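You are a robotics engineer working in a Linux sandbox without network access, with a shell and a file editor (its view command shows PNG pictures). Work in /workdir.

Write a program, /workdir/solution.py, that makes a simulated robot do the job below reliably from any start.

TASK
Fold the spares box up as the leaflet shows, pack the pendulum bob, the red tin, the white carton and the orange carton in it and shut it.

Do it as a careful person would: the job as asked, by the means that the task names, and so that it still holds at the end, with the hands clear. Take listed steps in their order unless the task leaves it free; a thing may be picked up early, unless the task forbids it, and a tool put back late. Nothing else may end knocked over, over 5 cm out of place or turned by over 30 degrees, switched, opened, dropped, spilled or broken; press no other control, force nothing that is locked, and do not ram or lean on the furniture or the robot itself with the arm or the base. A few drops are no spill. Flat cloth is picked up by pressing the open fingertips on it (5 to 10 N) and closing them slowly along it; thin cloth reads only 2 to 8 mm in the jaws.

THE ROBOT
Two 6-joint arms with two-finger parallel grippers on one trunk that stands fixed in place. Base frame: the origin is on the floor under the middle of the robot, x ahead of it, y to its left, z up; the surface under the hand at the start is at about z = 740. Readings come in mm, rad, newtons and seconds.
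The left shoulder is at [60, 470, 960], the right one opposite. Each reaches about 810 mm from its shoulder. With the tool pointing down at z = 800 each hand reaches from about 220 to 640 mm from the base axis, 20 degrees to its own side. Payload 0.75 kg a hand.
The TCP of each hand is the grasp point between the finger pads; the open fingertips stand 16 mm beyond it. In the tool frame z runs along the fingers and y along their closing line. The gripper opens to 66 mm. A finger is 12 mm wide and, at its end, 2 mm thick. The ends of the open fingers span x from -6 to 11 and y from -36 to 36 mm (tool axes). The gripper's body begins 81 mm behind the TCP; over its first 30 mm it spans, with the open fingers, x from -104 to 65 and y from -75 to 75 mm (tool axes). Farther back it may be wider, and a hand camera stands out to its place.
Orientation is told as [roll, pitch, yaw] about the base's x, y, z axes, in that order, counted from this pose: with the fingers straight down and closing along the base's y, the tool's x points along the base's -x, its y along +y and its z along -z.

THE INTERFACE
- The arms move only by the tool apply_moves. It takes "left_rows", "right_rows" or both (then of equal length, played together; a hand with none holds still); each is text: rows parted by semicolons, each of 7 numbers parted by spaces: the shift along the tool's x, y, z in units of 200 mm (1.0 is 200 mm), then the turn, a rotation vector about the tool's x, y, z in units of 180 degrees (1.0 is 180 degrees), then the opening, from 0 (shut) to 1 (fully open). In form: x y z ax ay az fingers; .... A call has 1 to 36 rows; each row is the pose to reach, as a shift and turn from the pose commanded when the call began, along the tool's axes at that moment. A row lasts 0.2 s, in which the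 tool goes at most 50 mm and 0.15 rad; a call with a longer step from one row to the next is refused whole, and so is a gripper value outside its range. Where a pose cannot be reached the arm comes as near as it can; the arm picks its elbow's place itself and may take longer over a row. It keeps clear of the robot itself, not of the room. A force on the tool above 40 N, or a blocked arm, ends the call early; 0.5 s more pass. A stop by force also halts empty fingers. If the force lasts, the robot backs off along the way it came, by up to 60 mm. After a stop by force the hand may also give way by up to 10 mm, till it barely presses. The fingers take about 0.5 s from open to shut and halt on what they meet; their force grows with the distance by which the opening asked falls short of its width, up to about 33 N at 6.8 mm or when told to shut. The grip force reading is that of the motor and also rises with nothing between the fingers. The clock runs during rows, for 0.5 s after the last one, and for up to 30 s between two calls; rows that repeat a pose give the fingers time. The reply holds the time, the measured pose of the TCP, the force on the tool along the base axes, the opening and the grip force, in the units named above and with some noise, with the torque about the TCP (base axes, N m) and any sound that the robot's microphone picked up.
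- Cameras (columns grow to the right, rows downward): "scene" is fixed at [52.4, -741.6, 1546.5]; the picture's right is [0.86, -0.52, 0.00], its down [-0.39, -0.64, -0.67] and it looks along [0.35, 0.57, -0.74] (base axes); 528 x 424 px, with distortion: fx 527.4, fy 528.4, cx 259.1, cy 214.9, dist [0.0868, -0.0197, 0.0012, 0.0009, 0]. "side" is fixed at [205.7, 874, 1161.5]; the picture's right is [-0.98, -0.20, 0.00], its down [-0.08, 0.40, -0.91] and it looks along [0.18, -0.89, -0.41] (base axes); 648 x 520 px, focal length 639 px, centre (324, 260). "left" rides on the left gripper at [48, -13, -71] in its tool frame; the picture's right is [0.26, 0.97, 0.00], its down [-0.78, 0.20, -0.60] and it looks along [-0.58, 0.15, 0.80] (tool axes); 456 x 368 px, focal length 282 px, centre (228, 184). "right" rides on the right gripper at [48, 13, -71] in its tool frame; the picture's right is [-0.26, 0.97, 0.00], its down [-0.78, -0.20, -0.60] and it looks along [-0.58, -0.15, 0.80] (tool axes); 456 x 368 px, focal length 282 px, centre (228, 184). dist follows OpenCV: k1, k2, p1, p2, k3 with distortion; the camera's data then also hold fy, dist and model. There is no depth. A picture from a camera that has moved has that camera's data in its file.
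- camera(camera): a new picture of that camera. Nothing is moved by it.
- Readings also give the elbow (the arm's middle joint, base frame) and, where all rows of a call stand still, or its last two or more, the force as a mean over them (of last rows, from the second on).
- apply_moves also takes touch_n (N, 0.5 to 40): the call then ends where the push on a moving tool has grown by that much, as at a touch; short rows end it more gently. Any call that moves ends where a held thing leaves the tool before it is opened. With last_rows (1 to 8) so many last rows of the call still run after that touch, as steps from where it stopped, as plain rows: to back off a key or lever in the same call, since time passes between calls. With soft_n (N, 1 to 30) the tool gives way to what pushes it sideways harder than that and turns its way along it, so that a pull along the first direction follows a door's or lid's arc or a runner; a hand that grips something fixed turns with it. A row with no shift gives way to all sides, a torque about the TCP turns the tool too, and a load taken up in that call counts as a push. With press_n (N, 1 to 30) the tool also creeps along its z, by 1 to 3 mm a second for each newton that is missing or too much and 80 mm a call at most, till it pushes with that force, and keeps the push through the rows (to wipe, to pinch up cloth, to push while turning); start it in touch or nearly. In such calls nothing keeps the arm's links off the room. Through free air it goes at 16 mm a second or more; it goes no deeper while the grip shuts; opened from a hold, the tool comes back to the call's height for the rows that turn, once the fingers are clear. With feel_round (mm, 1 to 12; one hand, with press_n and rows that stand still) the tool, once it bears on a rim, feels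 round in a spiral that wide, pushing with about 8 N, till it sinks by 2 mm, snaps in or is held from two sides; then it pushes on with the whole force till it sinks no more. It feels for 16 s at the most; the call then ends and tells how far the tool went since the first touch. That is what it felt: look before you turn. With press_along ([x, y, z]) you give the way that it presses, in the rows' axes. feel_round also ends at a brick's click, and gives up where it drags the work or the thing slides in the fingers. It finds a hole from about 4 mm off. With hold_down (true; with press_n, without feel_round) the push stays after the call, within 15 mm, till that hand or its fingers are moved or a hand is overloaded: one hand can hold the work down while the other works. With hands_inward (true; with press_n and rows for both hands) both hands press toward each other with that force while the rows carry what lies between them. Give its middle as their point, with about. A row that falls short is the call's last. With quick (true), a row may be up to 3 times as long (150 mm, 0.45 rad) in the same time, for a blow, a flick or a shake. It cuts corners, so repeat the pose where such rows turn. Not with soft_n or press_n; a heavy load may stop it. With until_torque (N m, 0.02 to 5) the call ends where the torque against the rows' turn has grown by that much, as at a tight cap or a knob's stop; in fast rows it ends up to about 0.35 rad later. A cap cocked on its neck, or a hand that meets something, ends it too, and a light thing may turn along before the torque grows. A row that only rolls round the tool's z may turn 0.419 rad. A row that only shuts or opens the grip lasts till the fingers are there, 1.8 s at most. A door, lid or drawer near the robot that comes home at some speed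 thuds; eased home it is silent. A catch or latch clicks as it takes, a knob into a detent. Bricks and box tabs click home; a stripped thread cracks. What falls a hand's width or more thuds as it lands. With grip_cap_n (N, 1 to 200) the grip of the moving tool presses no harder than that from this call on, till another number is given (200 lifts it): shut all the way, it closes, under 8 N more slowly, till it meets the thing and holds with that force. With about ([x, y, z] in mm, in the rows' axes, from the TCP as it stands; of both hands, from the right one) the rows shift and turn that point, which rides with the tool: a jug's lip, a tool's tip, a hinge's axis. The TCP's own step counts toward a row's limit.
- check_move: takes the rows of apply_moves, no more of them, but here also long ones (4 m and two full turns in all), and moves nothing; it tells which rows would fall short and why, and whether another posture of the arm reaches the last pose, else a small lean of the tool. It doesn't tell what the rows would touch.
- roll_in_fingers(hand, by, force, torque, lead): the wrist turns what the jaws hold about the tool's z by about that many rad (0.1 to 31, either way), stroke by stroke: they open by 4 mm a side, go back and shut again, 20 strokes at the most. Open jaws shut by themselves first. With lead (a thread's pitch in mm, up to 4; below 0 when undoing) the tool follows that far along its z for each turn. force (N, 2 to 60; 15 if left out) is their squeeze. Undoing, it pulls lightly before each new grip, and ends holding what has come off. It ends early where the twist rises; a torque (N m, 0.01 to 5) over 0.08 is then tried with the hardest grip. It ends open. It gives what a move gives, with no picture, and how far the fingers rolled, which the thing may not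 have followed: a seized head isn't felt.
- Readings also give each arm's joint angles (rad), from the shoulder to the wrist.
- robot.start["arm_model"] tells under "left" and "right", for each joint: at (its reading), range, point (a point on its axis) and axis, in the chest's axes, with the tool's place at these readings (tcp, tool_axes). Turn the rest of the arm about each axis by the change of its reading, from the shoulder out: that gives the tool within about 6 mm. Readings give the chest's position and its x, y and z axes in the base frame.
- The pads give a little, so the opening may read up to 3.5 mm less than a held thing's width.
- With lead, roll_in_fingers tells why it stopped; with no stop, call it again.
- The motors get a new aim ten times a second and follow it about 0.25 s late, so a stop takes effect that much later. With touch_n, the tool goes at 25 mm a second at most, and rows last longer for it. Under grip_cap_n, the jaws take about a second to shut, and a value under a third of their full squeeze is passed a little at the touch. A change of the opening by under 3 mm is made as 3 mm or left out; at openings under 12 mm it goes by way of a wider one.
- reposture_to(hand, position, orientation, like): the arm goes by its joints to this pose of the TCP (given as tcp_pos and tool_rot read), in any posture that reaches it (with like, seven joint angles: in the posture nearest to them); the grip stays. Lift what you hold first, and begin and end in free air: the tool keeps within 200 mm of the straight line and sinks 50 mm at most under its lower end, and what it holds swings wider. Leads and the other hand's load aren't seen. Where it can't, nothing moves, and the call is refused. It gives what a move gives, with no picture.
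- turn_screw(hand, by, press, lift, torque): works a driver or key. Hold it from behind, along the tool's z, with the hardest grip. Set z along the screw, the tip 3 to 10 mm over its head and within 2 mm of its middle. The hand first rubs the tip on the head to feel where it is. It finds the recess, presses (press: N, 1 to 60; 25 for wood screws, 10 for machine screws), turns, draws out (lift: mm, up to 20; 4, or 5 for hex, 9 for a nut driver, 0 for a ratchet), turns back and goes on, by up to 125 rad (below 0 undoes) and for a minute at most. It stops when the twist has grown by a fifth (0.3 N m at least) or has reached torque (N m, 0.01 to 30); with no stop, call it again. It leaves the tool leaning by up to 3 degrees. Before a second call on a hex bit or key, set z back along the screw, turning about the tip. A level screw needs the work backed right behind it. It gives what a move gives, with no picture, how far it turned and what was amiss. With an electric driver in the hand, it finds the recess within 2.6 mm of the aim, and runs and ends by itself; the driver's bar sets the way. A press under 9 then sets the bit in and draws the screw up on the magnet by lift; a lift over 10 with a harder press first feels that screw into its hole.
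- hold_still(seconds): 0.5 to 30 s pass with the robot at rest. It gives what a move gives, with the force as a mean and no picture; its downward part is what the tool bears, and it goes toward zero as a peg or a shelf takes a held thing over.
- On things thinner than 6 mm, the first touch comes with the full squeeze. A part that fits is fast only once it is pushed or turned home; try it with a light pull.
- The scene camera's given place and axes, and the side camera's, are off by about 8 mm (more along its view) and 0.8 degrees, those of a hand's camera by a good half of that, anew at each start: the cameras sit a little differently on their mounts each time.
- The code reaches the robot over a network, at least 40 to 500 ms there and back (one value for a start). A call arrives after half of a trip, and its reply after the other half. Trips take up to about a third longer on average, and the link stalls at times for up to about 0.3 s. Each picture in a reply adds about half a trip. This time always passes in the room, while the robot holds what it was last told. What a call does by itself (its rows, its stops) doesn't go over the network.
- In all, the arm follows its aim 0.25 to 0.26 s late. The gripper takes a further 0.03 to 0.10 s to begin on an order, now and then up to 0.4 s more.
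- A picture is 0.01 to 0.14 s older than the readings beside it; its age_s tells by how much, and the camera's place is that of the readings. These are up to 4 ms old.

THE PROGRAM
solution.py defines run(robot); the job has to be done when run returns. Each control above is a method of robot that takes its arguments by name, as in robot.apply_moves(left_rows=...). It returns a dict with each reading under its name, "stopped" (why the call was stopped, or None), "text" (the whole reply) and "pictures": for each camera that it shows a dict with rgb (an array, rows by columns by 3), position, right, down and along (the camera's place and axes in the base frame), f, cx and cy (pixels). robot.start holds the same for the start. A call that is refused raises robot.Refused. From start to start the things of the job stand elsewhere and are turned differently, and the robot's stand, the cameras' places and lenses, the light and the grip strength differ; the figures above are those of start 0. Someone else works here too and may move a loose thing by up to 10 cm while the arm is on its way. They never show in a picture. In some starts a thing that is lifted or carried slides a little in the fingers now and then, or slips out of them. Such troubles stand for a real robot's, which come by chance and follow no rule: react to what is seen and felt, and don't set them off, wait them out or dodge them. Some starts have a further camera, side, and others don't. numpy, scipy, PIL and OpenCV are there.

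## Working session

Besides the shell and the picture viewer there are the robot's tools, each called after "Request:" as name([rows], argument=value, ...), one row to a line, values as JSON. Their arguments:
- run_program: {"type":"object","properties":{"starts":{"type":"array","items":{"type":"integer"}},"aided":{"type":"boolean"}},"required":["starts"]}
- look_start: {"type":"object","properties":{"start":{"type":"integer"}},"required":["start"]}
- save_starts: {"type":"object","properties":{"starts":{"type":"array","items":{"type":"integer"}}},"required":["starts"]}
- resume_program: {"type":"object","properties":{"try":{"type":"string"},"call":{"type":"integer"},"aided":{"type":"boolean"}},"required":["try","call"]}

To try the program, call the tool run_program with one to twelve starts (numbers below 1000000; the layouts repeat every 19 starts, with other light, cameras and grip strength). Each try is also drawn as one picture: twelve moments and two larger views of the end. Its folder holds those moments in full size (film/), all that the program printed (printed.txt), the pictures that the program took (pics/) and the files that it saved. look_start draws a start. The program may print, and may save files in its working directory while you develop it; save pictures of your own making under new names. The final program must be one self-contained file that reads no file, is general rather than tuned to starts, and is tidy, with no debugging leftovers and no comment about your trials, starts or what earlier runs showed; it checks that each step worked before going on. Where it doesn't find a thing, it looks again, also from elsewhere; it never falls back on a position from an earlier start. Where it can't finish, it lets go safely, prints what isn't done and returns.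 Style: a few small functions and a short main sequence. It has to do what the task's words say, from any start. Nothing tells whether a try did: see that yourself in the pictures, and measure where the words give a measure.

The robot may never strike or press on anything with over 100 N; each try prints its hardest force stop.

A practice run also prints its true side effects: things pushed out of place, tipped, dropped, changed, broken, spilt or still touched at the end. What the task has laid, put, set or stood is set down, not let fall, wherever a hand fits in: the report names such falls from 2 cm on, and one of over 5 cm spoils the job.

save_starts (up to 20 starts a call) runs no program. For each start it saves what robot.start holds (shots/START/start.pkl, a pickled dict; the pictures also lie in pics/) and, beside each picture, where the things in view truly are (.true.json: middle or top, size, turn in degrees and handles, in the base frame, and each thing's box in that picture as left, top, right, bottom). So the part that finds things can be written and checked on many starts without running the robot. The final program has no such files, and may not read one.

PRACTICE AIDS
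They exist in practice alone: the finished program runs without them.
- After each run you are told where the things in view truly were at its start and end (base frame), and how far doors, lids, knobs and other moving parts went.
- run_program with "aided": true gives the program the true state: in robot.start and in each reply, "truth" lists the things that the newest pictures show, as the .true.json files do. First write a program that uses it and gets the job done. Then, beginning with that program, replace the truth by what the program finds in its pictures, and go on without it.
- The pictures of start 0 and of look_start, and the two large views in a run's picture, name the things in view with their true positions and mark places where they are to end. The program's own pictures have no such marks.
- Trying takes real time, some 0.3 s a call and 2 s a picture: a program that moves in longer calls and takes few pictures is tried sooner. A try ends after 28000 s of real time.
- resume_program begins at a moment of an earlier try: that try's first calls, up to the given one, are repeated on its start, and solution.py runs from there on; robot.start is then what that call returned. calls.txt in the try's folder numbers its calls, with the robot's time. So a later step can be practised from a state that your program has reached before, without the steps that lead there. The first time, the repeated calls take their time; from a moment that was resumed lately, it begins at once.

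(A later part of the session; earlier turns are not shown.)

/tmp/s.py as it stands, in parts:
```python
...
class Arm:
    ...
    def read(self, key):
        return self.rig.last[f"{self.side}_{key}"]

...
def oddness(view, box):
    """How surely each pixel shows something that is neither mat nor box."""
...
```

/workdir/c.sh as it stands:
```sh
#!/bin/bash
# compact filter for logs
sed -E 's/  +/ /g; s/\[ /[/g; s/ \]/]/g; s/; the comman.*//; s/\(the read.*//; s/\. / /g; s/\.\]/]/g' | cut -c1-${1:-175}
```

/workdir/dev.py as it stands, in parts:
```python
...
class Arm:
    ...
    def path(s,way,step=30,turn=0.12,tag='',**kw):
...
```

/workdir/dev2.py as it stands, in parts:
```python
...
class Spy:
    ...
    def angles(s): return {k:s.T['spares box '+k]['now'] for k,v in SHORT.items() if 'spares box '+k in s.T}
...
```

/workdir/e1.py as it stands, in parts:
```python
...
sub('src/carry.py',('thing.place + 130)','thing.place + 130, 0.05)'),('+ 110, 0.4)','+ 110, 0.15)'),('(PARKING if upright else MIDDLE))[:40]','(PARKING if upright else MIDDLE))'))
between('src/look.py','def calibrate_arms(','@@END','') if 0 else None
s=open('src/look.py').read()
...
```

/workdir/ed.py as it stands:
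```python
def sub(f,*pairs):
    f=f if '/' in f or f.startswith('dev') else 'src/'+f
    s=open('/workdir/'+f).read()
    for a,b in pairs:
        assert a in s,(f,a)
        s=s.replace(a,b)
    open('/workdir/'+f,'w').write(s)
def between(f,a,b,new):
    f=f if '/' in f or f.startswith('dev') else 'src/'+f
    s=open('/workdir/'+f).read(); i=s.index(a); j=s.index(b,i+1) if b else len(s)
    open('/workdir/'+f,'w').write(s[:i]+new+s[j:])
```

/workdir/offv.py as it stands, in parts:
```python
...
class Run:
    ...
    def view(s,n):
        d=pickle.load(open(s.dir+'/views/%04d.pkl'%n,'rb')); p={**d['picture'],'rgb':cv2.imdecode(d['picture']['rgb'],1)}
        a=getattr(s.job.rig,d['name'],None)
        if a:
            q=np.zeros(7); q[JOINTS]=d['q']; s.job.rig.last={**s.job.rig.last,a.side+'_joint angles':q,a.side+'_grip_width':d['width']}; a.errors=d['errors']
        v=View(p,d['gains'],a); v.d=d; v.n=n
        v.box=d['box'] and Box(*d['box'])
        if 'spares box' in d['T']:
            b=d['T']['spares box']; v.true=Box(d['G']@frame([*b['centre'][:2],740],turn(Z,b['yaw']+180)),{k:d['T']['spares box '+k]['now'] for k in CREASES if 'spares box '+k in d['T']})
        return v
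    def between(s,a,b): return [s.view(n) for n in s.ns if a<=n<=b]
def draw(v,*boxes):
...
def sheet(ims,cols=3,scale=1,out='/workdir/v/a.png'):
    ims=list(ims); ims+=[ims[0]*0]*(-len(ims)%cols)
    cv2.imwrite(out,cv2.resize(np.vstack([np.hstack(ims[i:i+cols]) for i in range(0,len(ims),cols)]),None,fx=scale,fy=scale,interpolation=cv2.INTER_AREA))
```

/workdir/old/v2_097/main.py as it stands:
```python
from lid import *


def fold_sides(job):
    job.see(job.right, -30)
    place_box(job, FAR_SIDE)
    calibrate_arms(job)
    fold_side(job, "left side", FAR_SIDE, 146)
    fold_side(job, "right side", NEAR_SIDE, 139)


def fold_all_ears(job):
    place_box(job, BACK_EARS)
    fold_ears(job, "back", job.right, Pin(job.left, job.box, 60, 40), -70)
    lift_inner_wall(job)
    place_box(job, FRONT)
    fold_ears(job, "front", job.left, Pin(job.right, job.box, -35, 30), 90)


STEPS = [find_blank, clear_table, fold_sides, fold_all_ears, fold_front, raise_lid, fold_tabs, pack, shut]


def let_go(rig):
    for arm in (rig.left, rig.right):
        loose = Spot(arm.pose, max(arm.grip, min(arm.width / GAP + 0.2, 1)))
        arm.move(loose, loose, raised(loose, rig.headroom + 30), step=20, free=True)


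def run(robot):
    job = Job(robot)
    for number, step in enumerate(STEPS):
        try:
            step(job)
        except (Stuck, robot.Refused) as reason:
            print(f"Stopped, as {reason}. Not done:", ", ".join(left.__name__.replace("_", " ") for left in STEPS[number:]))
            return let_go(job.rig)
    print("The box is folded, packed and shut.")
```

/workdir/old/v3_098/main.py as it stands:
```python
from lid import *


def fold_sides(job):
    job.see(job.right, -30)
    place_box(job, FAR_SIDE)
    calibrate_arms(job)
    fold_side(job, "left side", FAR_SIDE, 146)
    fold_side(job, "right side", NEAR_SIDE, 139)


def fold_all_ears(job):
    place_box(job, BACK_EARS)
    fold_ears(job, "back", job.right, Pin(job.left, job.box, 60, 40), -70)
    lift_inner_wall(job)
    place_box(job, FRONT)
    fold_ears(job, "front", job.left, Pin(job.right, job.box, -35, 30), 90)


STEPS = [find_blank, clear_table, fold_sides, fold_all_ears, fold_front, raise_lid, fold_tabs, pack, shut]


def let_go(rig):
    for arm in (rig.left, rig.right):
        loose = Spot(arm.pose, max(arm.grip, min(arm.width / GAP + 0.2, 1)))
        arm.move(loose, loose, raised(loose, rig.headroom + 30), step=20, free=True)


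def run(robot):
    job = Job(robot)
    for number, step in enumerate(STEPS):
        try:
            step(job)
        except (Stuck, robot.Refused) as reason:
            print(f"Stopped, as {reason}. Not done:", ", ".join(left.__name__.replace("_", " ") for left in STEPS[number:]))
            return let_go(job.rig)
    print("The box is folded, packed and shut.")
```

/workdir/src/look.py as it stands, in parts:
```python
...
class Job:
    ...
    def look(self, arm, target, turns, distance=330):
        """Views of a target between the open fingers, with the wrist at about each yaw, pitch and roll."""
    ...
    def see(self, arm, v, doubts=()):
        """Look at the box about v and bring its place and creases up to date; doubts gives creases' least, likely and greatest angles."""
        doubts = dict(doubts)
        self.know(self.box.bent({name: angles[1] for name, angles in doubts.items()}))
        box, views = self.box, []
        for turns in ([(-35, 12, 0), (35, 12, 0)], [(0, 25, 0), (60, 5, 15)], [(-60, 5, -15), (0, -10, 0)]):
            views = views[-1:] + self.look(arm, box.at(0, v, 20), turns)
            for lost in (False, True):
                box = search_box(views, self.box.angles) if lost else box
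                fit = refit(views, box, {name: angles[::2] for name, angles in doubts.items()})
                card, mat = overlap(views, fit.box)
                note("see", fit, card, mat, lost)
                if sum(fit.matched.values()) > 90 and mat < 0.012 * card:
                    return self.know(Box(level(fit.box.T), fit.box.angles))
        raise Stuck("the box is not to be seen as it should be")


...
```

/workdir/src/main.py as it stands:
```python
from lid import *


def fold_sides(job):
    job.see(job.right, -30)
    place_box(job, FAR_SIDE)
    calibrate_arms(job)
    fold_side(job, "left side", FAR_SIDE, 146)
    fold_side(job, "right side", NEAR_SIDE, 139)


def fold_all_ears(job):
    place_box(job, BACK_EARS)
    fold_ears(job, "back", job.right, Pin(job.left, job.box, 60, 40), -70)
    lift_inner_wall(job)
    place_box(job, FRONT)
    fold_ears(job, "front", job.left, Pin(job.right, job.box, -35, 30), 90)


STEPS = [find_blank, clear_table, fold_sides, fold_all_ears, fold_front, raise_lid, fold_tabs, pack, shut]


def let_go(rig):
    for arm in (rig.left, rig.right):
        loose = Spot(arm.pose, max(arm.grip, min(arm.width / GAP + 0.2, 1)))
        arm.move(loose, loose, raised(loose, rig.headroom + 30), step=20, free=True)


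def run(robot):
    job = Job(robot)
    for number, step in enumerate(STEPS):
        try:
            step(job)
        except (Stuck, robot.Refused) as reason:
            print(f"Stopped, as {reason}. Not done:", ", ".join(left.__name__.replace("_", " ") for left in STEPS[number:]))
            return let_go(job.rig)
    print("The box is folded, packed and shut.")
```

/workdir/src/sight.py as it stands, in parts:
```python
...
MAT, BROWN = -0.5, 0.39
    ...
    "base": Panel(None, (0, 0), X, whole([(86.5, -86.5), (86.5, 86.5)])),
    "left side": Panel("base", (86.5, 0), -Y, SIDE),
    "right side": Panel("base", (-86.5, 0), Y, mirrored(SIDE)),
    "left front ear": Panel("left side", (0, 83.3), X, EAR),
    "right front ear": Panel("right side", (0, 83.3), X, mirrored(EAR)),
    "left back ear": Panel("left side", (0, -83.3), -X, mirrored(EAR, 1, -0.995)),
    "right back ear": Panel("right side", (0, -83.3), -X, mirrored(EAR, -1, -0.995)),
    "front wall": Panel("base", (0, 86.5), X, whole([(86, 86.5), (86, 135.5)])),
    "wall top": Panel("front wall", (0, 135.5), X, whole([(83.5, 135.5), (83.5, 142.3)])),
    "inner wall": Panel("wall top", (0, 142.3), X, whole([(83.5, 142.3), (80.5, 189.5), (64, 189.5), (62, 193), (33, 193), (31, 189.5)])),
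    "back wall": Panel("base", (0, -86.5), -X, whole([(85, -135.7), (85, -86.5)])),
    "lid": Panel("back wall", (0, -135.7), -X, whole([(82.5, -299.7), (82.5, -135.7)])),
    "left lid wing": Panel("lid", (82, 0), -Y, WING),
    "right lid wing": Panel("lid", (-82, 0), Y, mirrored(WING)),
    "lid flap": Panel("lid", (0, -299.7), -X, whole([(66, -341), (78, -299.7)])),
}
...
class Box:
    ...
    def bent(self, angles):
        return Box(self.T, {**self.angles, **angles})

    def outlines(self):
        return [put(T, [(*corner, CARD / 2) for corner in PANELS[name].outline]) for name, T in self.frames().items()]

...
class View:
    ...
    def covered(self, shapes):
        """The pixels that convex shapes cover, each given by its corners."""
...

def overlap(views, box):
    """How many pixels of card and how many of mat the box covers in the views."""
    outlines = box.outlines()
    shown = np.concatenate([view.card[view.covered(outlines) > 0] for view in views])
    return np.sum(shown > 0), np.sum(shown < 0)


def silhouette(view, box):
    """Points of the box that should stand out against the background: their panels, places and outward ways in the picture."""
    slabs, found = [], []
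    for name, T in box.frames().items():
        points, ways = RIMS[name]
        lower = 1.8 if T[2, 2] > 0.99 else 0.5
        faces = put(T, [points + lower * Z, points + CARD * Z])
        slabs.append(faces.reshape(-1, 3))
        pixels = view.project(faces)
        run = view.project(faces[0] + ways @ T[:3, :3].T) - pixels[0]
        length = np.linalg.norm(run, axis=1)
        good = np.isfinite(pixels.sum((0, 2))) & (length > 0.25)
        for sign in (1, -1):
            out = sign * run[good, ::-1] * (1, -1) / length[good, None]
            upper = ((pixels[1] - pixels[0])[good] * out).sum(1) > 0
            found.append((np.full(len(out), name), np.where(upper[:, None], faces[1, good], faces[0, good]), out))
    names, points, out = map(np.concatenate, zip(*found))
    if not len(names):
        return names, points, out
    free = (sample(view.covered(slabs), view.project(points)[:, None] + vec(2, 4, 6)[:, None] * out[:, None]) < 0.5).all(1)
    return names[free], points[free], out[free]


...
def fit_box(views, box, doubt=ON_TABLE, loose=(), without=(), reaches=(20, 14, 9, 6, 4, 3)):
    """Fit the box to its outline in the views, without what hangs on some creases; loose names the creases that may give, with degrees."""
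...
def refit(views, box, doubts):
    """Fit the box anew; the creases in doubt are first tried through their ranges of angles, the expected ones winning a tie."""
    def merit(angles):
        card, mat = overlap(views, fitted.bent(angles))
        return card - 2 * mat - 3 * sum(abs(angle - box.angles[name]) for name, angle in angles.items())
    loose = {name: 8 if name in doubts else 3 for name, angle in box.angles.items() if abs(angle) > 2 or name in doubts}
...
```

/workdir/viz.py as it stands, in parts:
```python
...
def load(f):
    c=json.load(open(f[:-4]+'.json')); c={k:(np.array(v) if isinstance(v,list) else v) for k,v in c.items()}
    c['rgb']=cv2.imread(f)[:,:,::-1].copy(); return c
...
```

```bash
cd /workdir && cp -r src old/v4_099 && cat > reg2.py <<'E'
# regression of refit on the stored views: python3 reg2.py runs...
from offv import *
import sight, json
from multiprocessing import Pool
SHORT={'front wall':'F','wall top':'T','inner wall':'I','right side':'RS','left side':'LS','right front ear':'RF','left front ear':'LF','right back ear':'RB','left back ear':'LB','back wall':'B','lid':'LID','left lid wing':'LW','right lid wing':'RW','lid flap':'FL'}
P=[]
for n in ('left side','right side'):
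    P+=[{n:(0,16,36)},{n:(0,84,108),**{n.replace('side',e):(-12,0,12) for e in('front ear','back ear')}},{n:(70,84,94)}]
P+=[{f'{a} {b} ear':(-10,78,78)} for a in('left','right') for b in('front','back')]
P+=[{"back wall": (0, 30, 52), "lid": (0, 12, 32)},{"inner wall": (0,12,32)},{"front wall": (0,42,60), "inner wall": (0,14,34)},{"front wall": (6,13,20), "wall top": (56,64,68), "inner wall": (8,13,18)},
 {"front wall": (10, 89, 90), "wall top": (50, 82, 82), "inner wall": (10, 98, 98)},{"back wall": (10,40,64), "lid": (10,30,64)},{"back wall": (20,88,90), "lid": (20,92,95)},{"back wall": (20,52,90), "lid": (20,54,95)}]
P+=[{n:(-10,0.55*g,110),"back wall": (0, 28, 52), "lid": (0, 13, 32)} for n,g in(("left lid wing",165),("right lid wing",165),("lid flap",142))]
def cases(run):
    r=Run(run); out=[]; last=None
    for n in r.ns:
        d=pickle.load(open(r.dir+'/views/%04d.pkl'%n,'rb'))
        if not d['box']: continue
        key=(d['box'][0].tobytes(),tuple(d['box'][1].values()))
        if key!=last: out.append((d['box'][1],[])); last=key
        out[-1][1].append(n)
    for ang,ns in out:
        for p in P:
            if all(ang[k]==a[1] for k,a in p.items()) and len(ns)>=2: yield r,ns[:2],p; break
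def one(run):
    res=[]
    for r,ns,p in cases(run):
        vs=[r.view(n) for n in ns]; row=dict(run=run,n=ns[1],true={SHORT[k]:round(vs[1].true.angles[k]) for k in p})
        for name,kw in VAR.items():
            sight.TUNE.update(kw)
            for v in vs: sight.TUNE['prep'](v)
            f=refit(vs,vs[0].box,{k:a[::2] for k,a in p.items()})
            row[name]={SHORT[k]:round(f.box.angles[k]-vs[1].true.angles[k]) for k in p}
        res.append(row)
    return res
E
python3 - <<'E'
import sys; sys.path.insert(0,'/workdir')
from reg2 import *
for run in ('099_start48','099_start55','099_start58'):
    for r,ns,p in list(cases(run))[-2:]:
        print(run,ns,p)
E
```

```text
099_start48 [683, 685] {'front wall': (10, 89, 90), 'wall top': (50, 82, 82), 'inner wall': (10, 98, 98)}
099_start48 [713, 715] {'front wall': (10, 89, 90), 'wall top': (50, 82, 82), 'inner wall': (10, 98, 98)}
099_start55 [696, 698] {'front wall': (10, 89, 90), 'wall top': (50, 82, 82), 'inner wall': (10, 98, 98)}
099_start55 [725, 727] {'front wall': (10, 89, 90), 'wall top': (50, 82, 82), 'inner wall': (10, 98, 98)}
099_start58 [588, 590] {'left lid wing': (-10, 90.75000000000001, 110), 'back wall': (0, 28, 52), 'lid': (0, 13, 32)}
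099_start58 [596, 598] {'left lid wing': (-10, 90.75000000000001, 110), 'back wall': (0, 28, 52), 'lid': (0, 13, 32)}
```

```bash
cd /workdir && cat >> reg2.py <<'E'
def refit(views, box, doubts):
    K,W=sight.TUNE['k'],sight.TUNE['w']
    def merit(angles):
        outl=fitted.bent(angles).outlines()
        return sum(v.gain[v.covered(outl)>0].sum() for v in views) - W * sum(abs(angle - box.angles[name]) for name, angle in angles.items())
    loose = {name: 8 if name in doubts else 3 for name, angle in box.angles.items() if abs(angle) > 2 or name in doubts}
    widest = box.bent({name: low for name, (low, _) in doubts.items()})
    fitted = Box(fit_box(views, widest, loose=loose, without=doubts).box.T, box.angles)
    coarse = product(*[np.linspace(*ends, 6) for ends in doubts.values()])
    best = max([{name: box.angles[name] for name in doubts}, *(dict(zip(doubts, angles)) for angles in coarse)], key=merit)
    for name, (low, high) in [*doubts.items()] * 2:
        best = max(({**best, name: angle} for angle in np.arange(low, high + 1, 4)), key=merit)
    return fit_box(views, fitted.bent(best), loose=loose, reaches=(12, 8, 5, 3))
def prep(v):
    k=sight.TUNE['k']; v.gain=np.where(v.card>0,1,np.where(v.card<0,-2,np.where(np.isnan(v.warmth),0,-k)))
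sight.TUNE=dict(prep=prep)
VAR=dict(old=dict(k=0,w=3),k1=dict(k=1,w=3),k2=dict(k=2,w=3))
if __name__=='__main__':
    runs=[os.path.basename(d) for a in sys.argv[1:] for d in sorted(glob.glob('runs/%s*'%a))]
    with Pool(2) as p: R=sum(p.map(one,runs,1),[])
    pickle.dump(R,open('reg2.pkl','wb'))
    for name in VAR:
        e=np.array([max(abs(x) for x in r[name].values()) for r in R]); print(name,len(e),'mean',e.mean().round(2),'>8:',(e>8).sum(),'>15:',(e>15).sum(),'>30:',(e>30).sum())
    for r in R:
        if max(abs(x) for name in VAR for x in r[name].values())>14: print(r['run'][4:],r['n'],r['true'],*[list(r[k].values()) for k in VAR])
E
export OMP_NUM_THREADS=1 OPENBLAS_NUM_THREADS=1; time python3 reg2.py 099
```

```text
old 256 mean 3.25 >8: 18 >15: 11 >30: 3
k1 256 mean 2.4 >8: 6 >15: 1 >30: 1
k2 256 mean 2.84 >8: 9 >15: 3 >30: 3
start47 576 {'LW': 88, 'B': 29, 'LID': 13} [-2, 1, 3] [-1, 1, 2] [-80, 5, -3]
start48 597 {'F': 90, 'T': 80, 'I': 99} [-16, 1, -2] [-2, 2, -1] [-1, 2, -1]
start48 627 {'F': 89, 'T': 84, 'I': 96} [-23, -2, 2] [0, -2, 2] [0, -2, 2]
start48 656 {'F': 89, 'T': 86, 'I': 94} [-19, -4, 4] [1, -4, 4] [1, -4, 4]
start48 685 {'F': 89, 'T': 87, 'I': 92} [-19, -5, 6] [1, -5, 6] [1, -5, 6]
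start48 715 {'F': 89, 'T': 88, 'I': 91} [-15, -6, 7] [-3, -6, 7] [1, -6, 7]
start55 612 {'F': 90, 'T': 77, 'I': 102} [-22, 5, -4] [-1, 5, -4] [-1, 5, -4]
start55 641 {'F': 90, 'T': 80, 'I': 98} [-20, 2, 0] [0, 2, 0] [0, 2, 0]
start55 669 {'F': 90, 'T': 82, 'I': 98} [-16, 0, 0] [-4, 0, 0] [-4, 0, 0]
start55 698 {'F': 90, 'T': 82, 'I': 97} [-16, 0, 1] [0, 0, 1] [0, 0, 1]
start55 727 {'F': 89, 'T': 83, 'I': 96} [-15, -1, 2] [1, -1, 2] [1, -1, 2]
start58 582 {'LW': 87, 'B': 27, 'LID': 12} [-43, 7, -4] [0, 3, 0] [-2, 1, 2]
start58 590 {'LW': 87, 'B': 27, 'LID': 12} [-46, 6, -4] [3, 4, -1] [-2, 1, 3]
start58 598 {'LW': 87, 'B': 27, 'LID': 12} [-43, 6, -4] [1, 3, 0] [-4, 0, 3]
start68 632 {'LW': 87, 'B': 26, 'LID': 14} [1, 5, -1] [-80, 5, -2] [-80, 5, -2]
start73 255 {'LS': 84, 'LF': 0, 'LB': 0} [-1, -1, 0] [-1, -1, 0] [35, -25, -1]
real	3m48.270s
user	7m19.703s
sys	0m0.885s
```

```bash
cd /workdir && cat > t26.py <<'E'
from offv import *
ims=[]
for run,n in (('099_start68',632),('099_start47',576),('099_start58',582),('099_start48',597)):
    r=Run(run); vs=r.between(n-4,n)[-2:]
    for v in vs:
        ims.append(draw(v,v.true))
        m=np.uint8(np.where(np.isnan(v.warmth)[...,None],(0,0,0),np.where(v.card[...,None]>0,(0,160,255),np.where(v.card[...,None]<0,(255,0,0),(128,128,128)))))
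        ims.append(np.ascontiguousarray(cv2.resize(m,(456,368))[::-1,::-1]))
sheet(ims,4,0.9)
E
python3 t26.py
```

```text
(no output)
```

View /workdir/v/a.png

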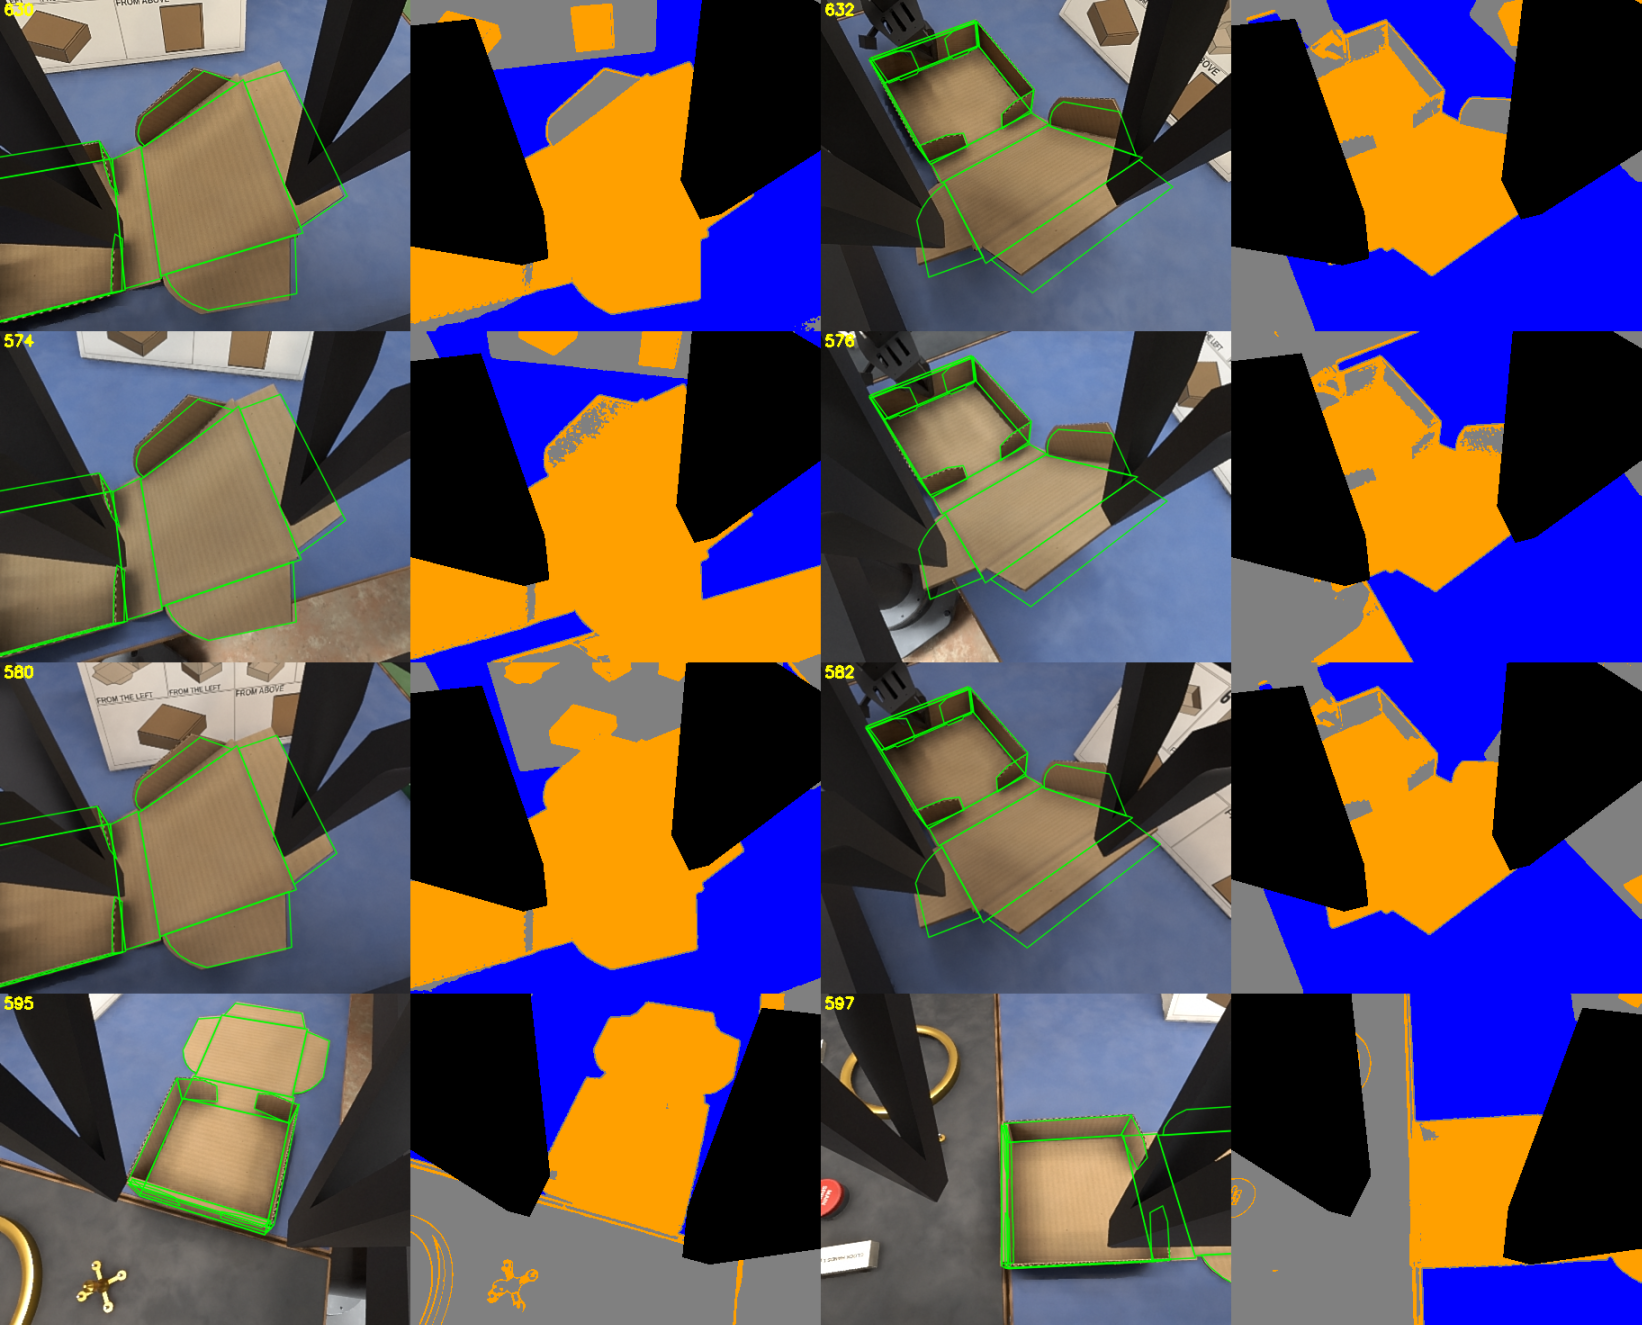

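```bash
cd /workdir && python3 - <<'E'
s=open('reg2.py').read()
a=s.index('def prep(v):'); b=s.index("if __name__")
s=s[:a]+'''def prep(v):
    k=sight.TUNE['k']; w=v.warmth
    v.gain=np.float32((w>0.17)&(w<sight.TUNE['hi']))-k*(w<sight.TUNE['lo'])-(2-k)*(w<MAT/2)
sight.TUNE=dict(prep=prep)
VAR=dict(a=dict(k=1,w=3,hi=0.61,lo=0.17),b=dict(k=1,w=3,hi=0.85,lo=0.17),c=dict(k=2,w=3,hi=0.85,lo=0.12))
'''+s[b:]
open('reg2.py','w').write(s)
E
export OMP_NUM_THREADS=1 OPENBLAS_NUM_THREADS=1; time python3 reg2.py 099 098
```

```text
a 402 mean 2.07 >8: 10 >15: 1 >30: 0
b 402 mean 2.07 >8: 9 >15: 1 >30: 0
c 402 mean 2.07 >8: 10 >15: 1 >30: 0
start51 849 {'B': 50, 'LID': 50} [27, -27] [27, -27] [27, -27]
real	5m4.827s
user	10m0.028s
sys	0m1.080s
```

```bash
cd /workdir && python3 - <<'E'
from ed import *
between('src/sight.py','def overlap(views, box):','def silhouette(','''def overlap(views, box):
    """How many pixels of mat, of grey and of card the box covers in the views."""
    outlines = box.outlines()
    warmth = np.concatenate([view.warmth[view.covered(outlines) > 0] for view in views])
    return np.histogram(warmth[np.isfinite(warmth)], (-9, MAT / 2, BROWN - 0.22, BROWN + 0.46))[0]


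''')
sub('src/sight.py',('''        card, mat = overlap(views, fitted.bent(angles))
        return card - 2 * mat - 3''','''        mat, grey, card = overlap(views, fitted.bent(angles))
        return card - grey - 2 * mat - 3'''))
sub('src/look.py',('card, mat = overlap(views, fit.box)','mat, _, card = overlap(views, fit.box)'))
E
sed -n '/def overlap/,/def silhouette/p' src/sight.py; grep -n -B6 -A6 "STOP.*force" runs/099_start68/log.txt | ./c.sh 220; grep -n -B4 -A4 "STOP.*force" runs/099_start52/log.txt | ./c.sh 220
```

```text
def overlap(views, box):
    """How many pixels of mat, of grey and of card the box covers in the views."""
    outlines = box.outlines()
    warmth = np.concatenate([view.warmth[view.covered(outlines) > 0] for view in views])
    return np.histogram(warmth[np.isfinite(warmth)], (-9, MAT / 2, BROWN - 0.22, BROWN + 0.46))[0]


def silhouette(view, box):
31-!! 300 STOP row 1 (right hand): the held thing left the tool
32-307 see [-0.9 0 0.1] n342 m0.0% box 352 -181 -4 | LS=11
33-326 see [0.6 0.1 -0.4] n361 m0.1% box 349 -181 -5 | LS=22
34-338 see [-0.2 -0.5 0] n329 m0.1% box 348 -182 -7 | LS=84 LF~-0(-3)
35-347 see [-1.5 0.5 0.2] n293 m0.1% box 376 -170 -3 | LS=84 LF~-0(-3)
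36-354 see [-0.4 -0.3 0.1] n359 m0.0% box 376 -170 -3 | LS=84
37:!! 365 STOP row 1 (right hand): the force on the tool passed its limit (array([274., -193., 773]), array([-1., -0., 6]), [0.368, 1.03, -0.986])
38-371 see [-0.8 0.8 0.2] n358 m0.1% box 380 -169 -2 | RS=8 LS=84
39-390 see [-0.3 0.5 -0.1] n345 m0.1% box 381 -168 -1 | RS=20 LS=84
40-402 see [-0.2 -0.1 -0.3] n298 m0.1% box 384 -168 1 | RS=84 LS=84
41-== fold_sides done at call 402, 854 s, real 637 s cpu 62
42-411 see [0.1 1.6 0.1] n292 m0.1% box 365 -174 -4 | RS=84 LS=84
43-418 see [1 0.9 -0.1] n306 m0.0% box 365 -174 -4 | RS=84(-3) LS=84
--
107-812 find orange carton [468 99] 0.27 [127.2 99.8] dyaw 8
108-820 find orange carton [706 -65] 0.31 [365 -64.1] dyaw 40
109-826 find orange carton [337 -1] 0.35 [-4 -0.1] dyaw -1
110-830 see [-0 1.4 0] n449 m0.0% box 368 47 -1 | B=24(+3) LID~11
111-834 find orange carton [429 3] 0.34 [88 3.9] dyaw -1
112-834 pack orange carton left [429 3] -> [340 3] lean 8 w45 cost 25
113:!! 836 STOP row 7 (left hand): the force on the tool passed its limit a (array([434., -4., 808]), array([16., -18., 1]), [0.134, 1.189, -0.728])
114-843 find orange carton [346 -16] 0.50 [-3 -4.7] dyaw 1
115-== pack done at call 843, 1911 s, real 1338 s cpu 94
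116-848 see [-1.2 -0.8 -0.5] n434 m0.0% box 377 36 -1 | RB=81(-4) LB=81 B=23 LID=10 LW=87(+3) RW=87 FL=75
117-852 steady [5.1 90.1 45.3] [2.8 80.2 54.3] [-4 6 15] g 12.0 3.5 box 378 33 -2 | RB=81 LB=81 B~23 LID~10 LW~87 RW~87 FL~75
118-856 push far [9.5 -25.9 142] [-11.3 -25.8 142.1] [-8 -9 2] g 19.2 0.0 box 378 33 -2 | RB~81 LB~81 B~23 LID=36 LW=87 RW=87 FL=75
119-865 see [0.1 -0 -0] n569 m0.0% box 378 32 -2 | RB=86(-8) LB=86(-6) B=44 LID=16(+3) LW=87 RW=87 FL=75
52-535 home [21.6 81 53.2] [-19.3 81 53.2] [6 -6 24] g 39.3 0.1 box 375 -23 -2 | F=90 T=89 I=90 RS=89 LS=89 RF=91 LF=91
53-== fold_front done at call 536, 1204 s, real 906 s cpu 69
54-546 see [-0.5 0.3 1.1] n440 m0.0% box 371 -98 -2 | F~89 RB=76 LB=76
55-555 tipped 84 0 [1.4 -72.7 213.5] [1.5 -73.6 196] [1 5 32] g 15.9 22.0 box 367 -190 -1 t71 | F=91 RB=79 LB=79 B=21
56:!! 556 STOP row 2 (right hand): the force on the tool passed its limit (array([358., -197., 933]), array([-5., -3., 2]), [1.7, 1.473, -1.068])
57-557 tipped 92 0 [0.8 -90.9 218.7] [0.7 -89.9 201.1] [-5 -3 2] g 16.1 21.9 box 367 -198 -1 t77 | F=90 RB=80 LB=80 B=26
58-559 tipped 92 6 [0.4 -102.2 176.5] [0.5 -102 166.4] [1 3 11] g 8.5 21.8 box 367 -188 -2 t91 | F=90 RB~80 LB=90 B=90 LID=19
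59-561 tipped 84 0 [0.8 -77.7 176.3] [0.8 -78.8 166.2] [-3 -2 -4] g 8.5 21.6 box 368 -176 -2 t83 | F=90 RB=89 LB=89 B=82 LID~19
60-573 see [-1.4 -1 0.6] n532 m0.0% box 377 -99 -1 | F~90 RB=82(-6) LB=82(-6) B=28 LID=18
```

```bash
cd /workdir && sed -n '/== fold_tabs done/,/== pack done/p' runs/099_start68/log.txt | ./c.sh 220; for s in 44 46 47 51 52 53 59 73; do echo "## $s";  sed -n '/== fold_tabs done/,/== pack done/p' runs/099_start$s/log.txt | grep -E "pack |STOP|thud" | ./c.sh 120; done
```

```text
== fold_tabs done at call 672, 1566 s, real 1145 s cpu 81
684 see [-0.9 1.3 0] n449 m0.0% box 363 46 0 | B=24 LID~11
688 pack orange carton left [409 471] -> [335 1] lean 0 w45 cost 16
700 find pendulum bob [201 -119] -0.00 [-109.9 -609.9] dyaw 44
700 find red tin [269 -119] 0.01 [-44.2 -508.8] dyaw 49
700 find orange carton [465 -8] 0.30 [128.1 -5.7] dyaw -8
700 find white carton [270 34] 0.04 [-57.1 -247.7] dyaw -76
708 find orange carton [712 -74] 0.34 [375 -72.1] dyaw 39
714 find orange carton [334 -1] 0.41 [-3 0.9] dyaw 0
718 see [-0.1 1 -0.1] n449 m0.0% box 363 46 0 | B=24 LID~11
722 find orange carton [466 -7] 0.41 [129 -5.1] dyaw -17
728 find pendulum bob [202 -119] -0.00 [-109.1 -610.2] dyaw 44
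728 find red tin [241 -82] 0.06 [-72.3 -472] dyaw 49
728 find orange carton [334 -2] 0.50 [-3.1 -0] dyaw 0
728 find white carton [281 102] 0.02 [-46.2 -180] dyaw -84
740 see [-0.4 1 -0.1] n428 m0.0% box 363 46 0 | B=24 LID~11
744 pack white carton left [329 282] -> [409 11] lean 0 w30 cost 0
756 find pendulum bob [202 -119] -0.00 [-109.4 -610.2] dyaw 44
756 find red tin [295 -119] 0.02 [-18.7 -509.1] dyaw 49
756 find orange carton [336 -5] 0.50 [-2.4 -3] dyaw 0
768 see [-0.6 0.7 -0.2] n472 m0.0% box 364 46 0 | B=24 LID~11
772 pack pendulum bob left [312 492] -> [336 83] lean 0 w55 cost 0
784 find red tin [246 -69] 0.03 [-66.8 -459.3] dyaw 49
784 find orange carton [335 -3] 0.50 [-2.5 -1.3] dyaw 0
796 see [0.2 0.9 -0.2] n469 m0.0% box 364 46 0 | B=24(+3) LID~11
800 pack red tin left [313 390] -> [403 82] lean 0 w52 cost 0
812 find orange carton [468 99] 0.27 [127.2 99.8] dyaw 8
820 find orange carton [706 -65] 0.31 [365 -64.1] dyaw 40
826 find orange carton [337 -1] 0.35 [-4 -0.1] dyaw -1
830 see [-0 1.4 0] n449 m0.0% box 368 47 -1 | B=24(+3) LID~11
834 find orange carton [429 3] 0.34 [88 3.9] dyaw -1
834 pack orange carton left [429 3] -> [340 3] lean 8 w45 cost 25
!! 836 STOP row 7 (left hand): the force on the tool passed its limit a (array([434., -4., 808]), array([16., -18., 1]), [0.134, 1.189, -0.728])
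843 find orange carton [346 -16] 0.50 [-3 -4.7] dyaw 1
== pack done at call 843, 1911 s, real 1338 s cpu 94
## 44
698 pack orange carton left [412 390] -> [335 -1] lean 0 w45 cost 29
726 pack white carton left [312 267] -> [409 10] lean 0 w30 cost 2
754 pack pendulum bob left [311 390] -> [334 81] lean 0 w55 cost 0
782 pack red tin left [317 492] -> [400 80] lean 0 w52 cost 0
== pack done at call 794, 1817 s, real 1317 s cpu 92
## 46
705 pack orange carton left [334 472] -> [334 -2] lean 0 w45 cost 0
733 pack white carton left [469 316] -> [408 10] lean 0 w30 cost 2
761 pack pendulum bob left [331 267] -> [332 69] lean 0 w55 cost 0
789 pack red tin left [333 368] -> [399 81] lean 0 w52 cost 0
== pack done at call 801, 1855 s, real 1365 s cpu 97
## 47
632 pack orange carton left [325 389] -> [332 -6] lean 0 w45 cost 0
660 pack white carton left [306 266] -> [406 4] lean 0 w30 cost 0
688 pack pendulum bob left [308 489] -> [331 67] lean 0 w55 cost 0
716 pack red tin left [395 267] -> [398 76] lean 0 w52 cost 0
741 pack red tin left [451 309] -> [398 76] lean 0 w52 cost 0
== pack done at call 753, 1868 s, real 1371 s cpu 98
## 51
675 pack orange carton left [438 411] -> [338 -1] lean 0 w45 cost 0
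703 pack white carton left [328 391] -> [412 10] lean 0 w30 cost 0
731 pack pendulum bob left [312 270] -> [336 72] lean 0 w55 cost 0
759 pack red tin left [314 494] -> [401 84] lean 0 w52 cost 0
== pack done at call 771, 1978 s, real 1357 s cpu 90
## 52
648 pack orange carton left [413 431] -> [337 -1] lean 0 w45 cost 1
676 pack white carton left [325 252] -> [410 9] lean 0 w30 cost 1
704 pack pendulum bob left [310 352] -> [335 82] lean 0 w55 cost 0
732 pack red tin left [314 452] -> [402 81] lean 0 w52 cost 0
== pack done at call 744, 1725 s, real 1268 s cpu 85
## 53
646 pack orange carton left [412 598] -> [338 -9] lean 0 w45 cost 27
674 pack white carton left [322 283] -> [411 2] lean 8 w30 cost 8
702 pack pendulum bob left [309 416] -> [337 63] lean 0 w55 cost 0
730 pack red tin left [416 390] -> [403 72] lean 0 w52 cost 0
== pack done at call 742, 1729 s, real 1258 s cpu 92
## 59
764 pack orange carton left [432 534] -> [338 -4] lean 0 w45 cost 13
792 pack white carton left [370 369] -> [411 7] lean 0 w30 cost 2
820 pack pendulum bob left [315 453] -> [337 79] lean 0 w55 cost 0
848 pack red tin left [335 553] -> [402 78] lean 0 w52 cost 0
== pack done at call 860, 2310 s, real 1566 s cpu 113
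## 73
606 pack orange carton left [332 389] -> [334 0] lean 0 w45 cost 0
640 pack white carton left [250 303] -> [408 10] lean 16 w30 cost 17
668 pack pendulum bob left [317 490] -> [335 71] lean 0 w55 cost 2
696 pack red tin left [334 288] -> [401 81] lean 0 w52 cost 0
== pack done at call 708, 1768 s, real 1250 s cpu 82
```

```bash
cd /workdir && cat reg.py; cat > t27.py <<'E'
from offv import *
ims=[]
r=Run('099_start68')
for a,b in ((694,700),(806,812)):
    vs=r.between(a,b)[-3:]
    for v in vs:
        ims.append(draw(v,v.box))
    for v in vs:
        o=oddness(v,v.box); m=np.uint8(np.nan_to_num(o)*255)[...,None].repeat(3,2)
        ims.append(np.ascontiguousarray(m[::-1,::-1]))
sheet(ims,3,1)
E
python3 t27.py
```

```text
# regression of the detection on saved views
from offv import *
import things, multiprocessing as mp
def groups(d):
    R=Run(d[5:]); L=open(d+'/log.txt').read(); done={k:int(n) for k,n in re.findall(r'== (\w+) done at call (\d+)',L)}
    end=max(R.ns)+1
    for phase,a,b in (('clear',done.get('find_blank'),done.get('clear_table',end)),('pack',done.get('fold_tabs'),done.get('pack',end))):
        if a is None: continue
        ns=[n for n in R.ns if a<n<=b]; runs=[]
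        for n in ns:
            if runs and n-runs[-1][-1]<=3: runs[-1].append(n)
            else: runs.append([n])
        for k,r in enumerate(runs):
            if phase=='clear':
                if len(r)>=6: yield R,'survey',r[:6]
                if len(r)==8: yield R,'close',r[-2:]
            else:
                if k: yield R,'packed',r[:3]; r=r[3:]
                if len(r)>=4: yield R,'survey',r[:4]
                if len(r)>=8 and len(r)<=10: yield R,'close',r[6:8]
def work(d):
    out=[]; hits=[]; note.hook=lambda tag,*a: hits.append(a)
    for R,kind,ns in groups(d):
        vs=[R.view(n) for n in ns]; sc=Scene(vs,vs[0].box); T=vs[-1].d['T']; G=vs[-1].d['G']; P={}
        for name in KINDS:
            t=T.get(name)
            if not t: continue
            if 'bob' in name: t=dict(t,yaw=t['yaw']+90,centre=vec(*t['centre'])-turn(Z,t['yaw'])@Y*6)
            P[name]=(put(G,(*t['centre'][:2],740)),t['yaw'])
        c=vs[0].box.at(0,0,0); inside=lambda p: abs(put(inv(vs[0].box.T),p)[:2]).max()<80 and vs[0].box.angles['front wall']>80
        if kind=='close':
            name=min(P,key=lambda k: sum(np.nan_to_num(np.linalg.norm(v.project(P[k][0])-(228,150)),nan=999) for v in vs)); qs=[(name,P[name][0]-130,P[name][0]+130)]
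        elif kind=='survey': qs=[(k,*EVERYWHERE) for k in P if not inside(P[k][0])]
        else: qs=[(k,c-110,c+110) for k in P]
        for name,lo,hi in qs:
            th=sc.find(name,lo,hi); _,place,yaw,score=hits[-1]
            e=(place-P[name][0])[:2]; dy=0 if 'tin' in name else (yaw-P[name][1]+90)%180-90
            out.append((d[5:],ns[-1],kind if kind!='packed' or inside(P[name][0]) else 'absent',name,score,e,dy,P[name][0][:2]))
    return out
if __name__=='__main__':
    cv2.setNumThreads(1)
    ds=sorted(glob.glob('runs/%s_start*'%(sys.argv[1] if len(sys.argv)>1 else '09[67]')))
    res=sum(mp.Pool().map(work,ds,1),[]); pickle.dump(res,open('reg.pkl','wb'))
    for kind in ('survey','close','packed','absent'):
        for name in KINDS:
            r=[x for x in res if x[2]==kind and x[3]==name]
            if not r: continue
            s=np.array([x[4] for x in r]); e=np.array([np.linalg.norm(x[5]) for x in r]); dy=np.abs([x[6] for x in r])
            print(kind,name,len(r),'score',(100*np.percentile(s,[0,10,50,100])).round(),*(() if kind=='absent' else ('err',np.percentile(e,[50,90,100]).round(),'yaw',np.percentile(dy,[50,90,100]).round())))
    bad=[x for x in res if x[2]!='absent' and (np.linalg.norm(x[5])>10 or abs(x[6])>15 or x[4]<(0.3 if x[2]=='packed' else KINDS[x[3]].enough))]
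    print(len(bad),'bad')
    for x in bad[:int(sys.argv[2]) if len(sys.argv)>2 else 25]: print(*x[:4],'%.2f'%x[4],x[5].round(),'%.0f'%x[6],x[7].round())
```

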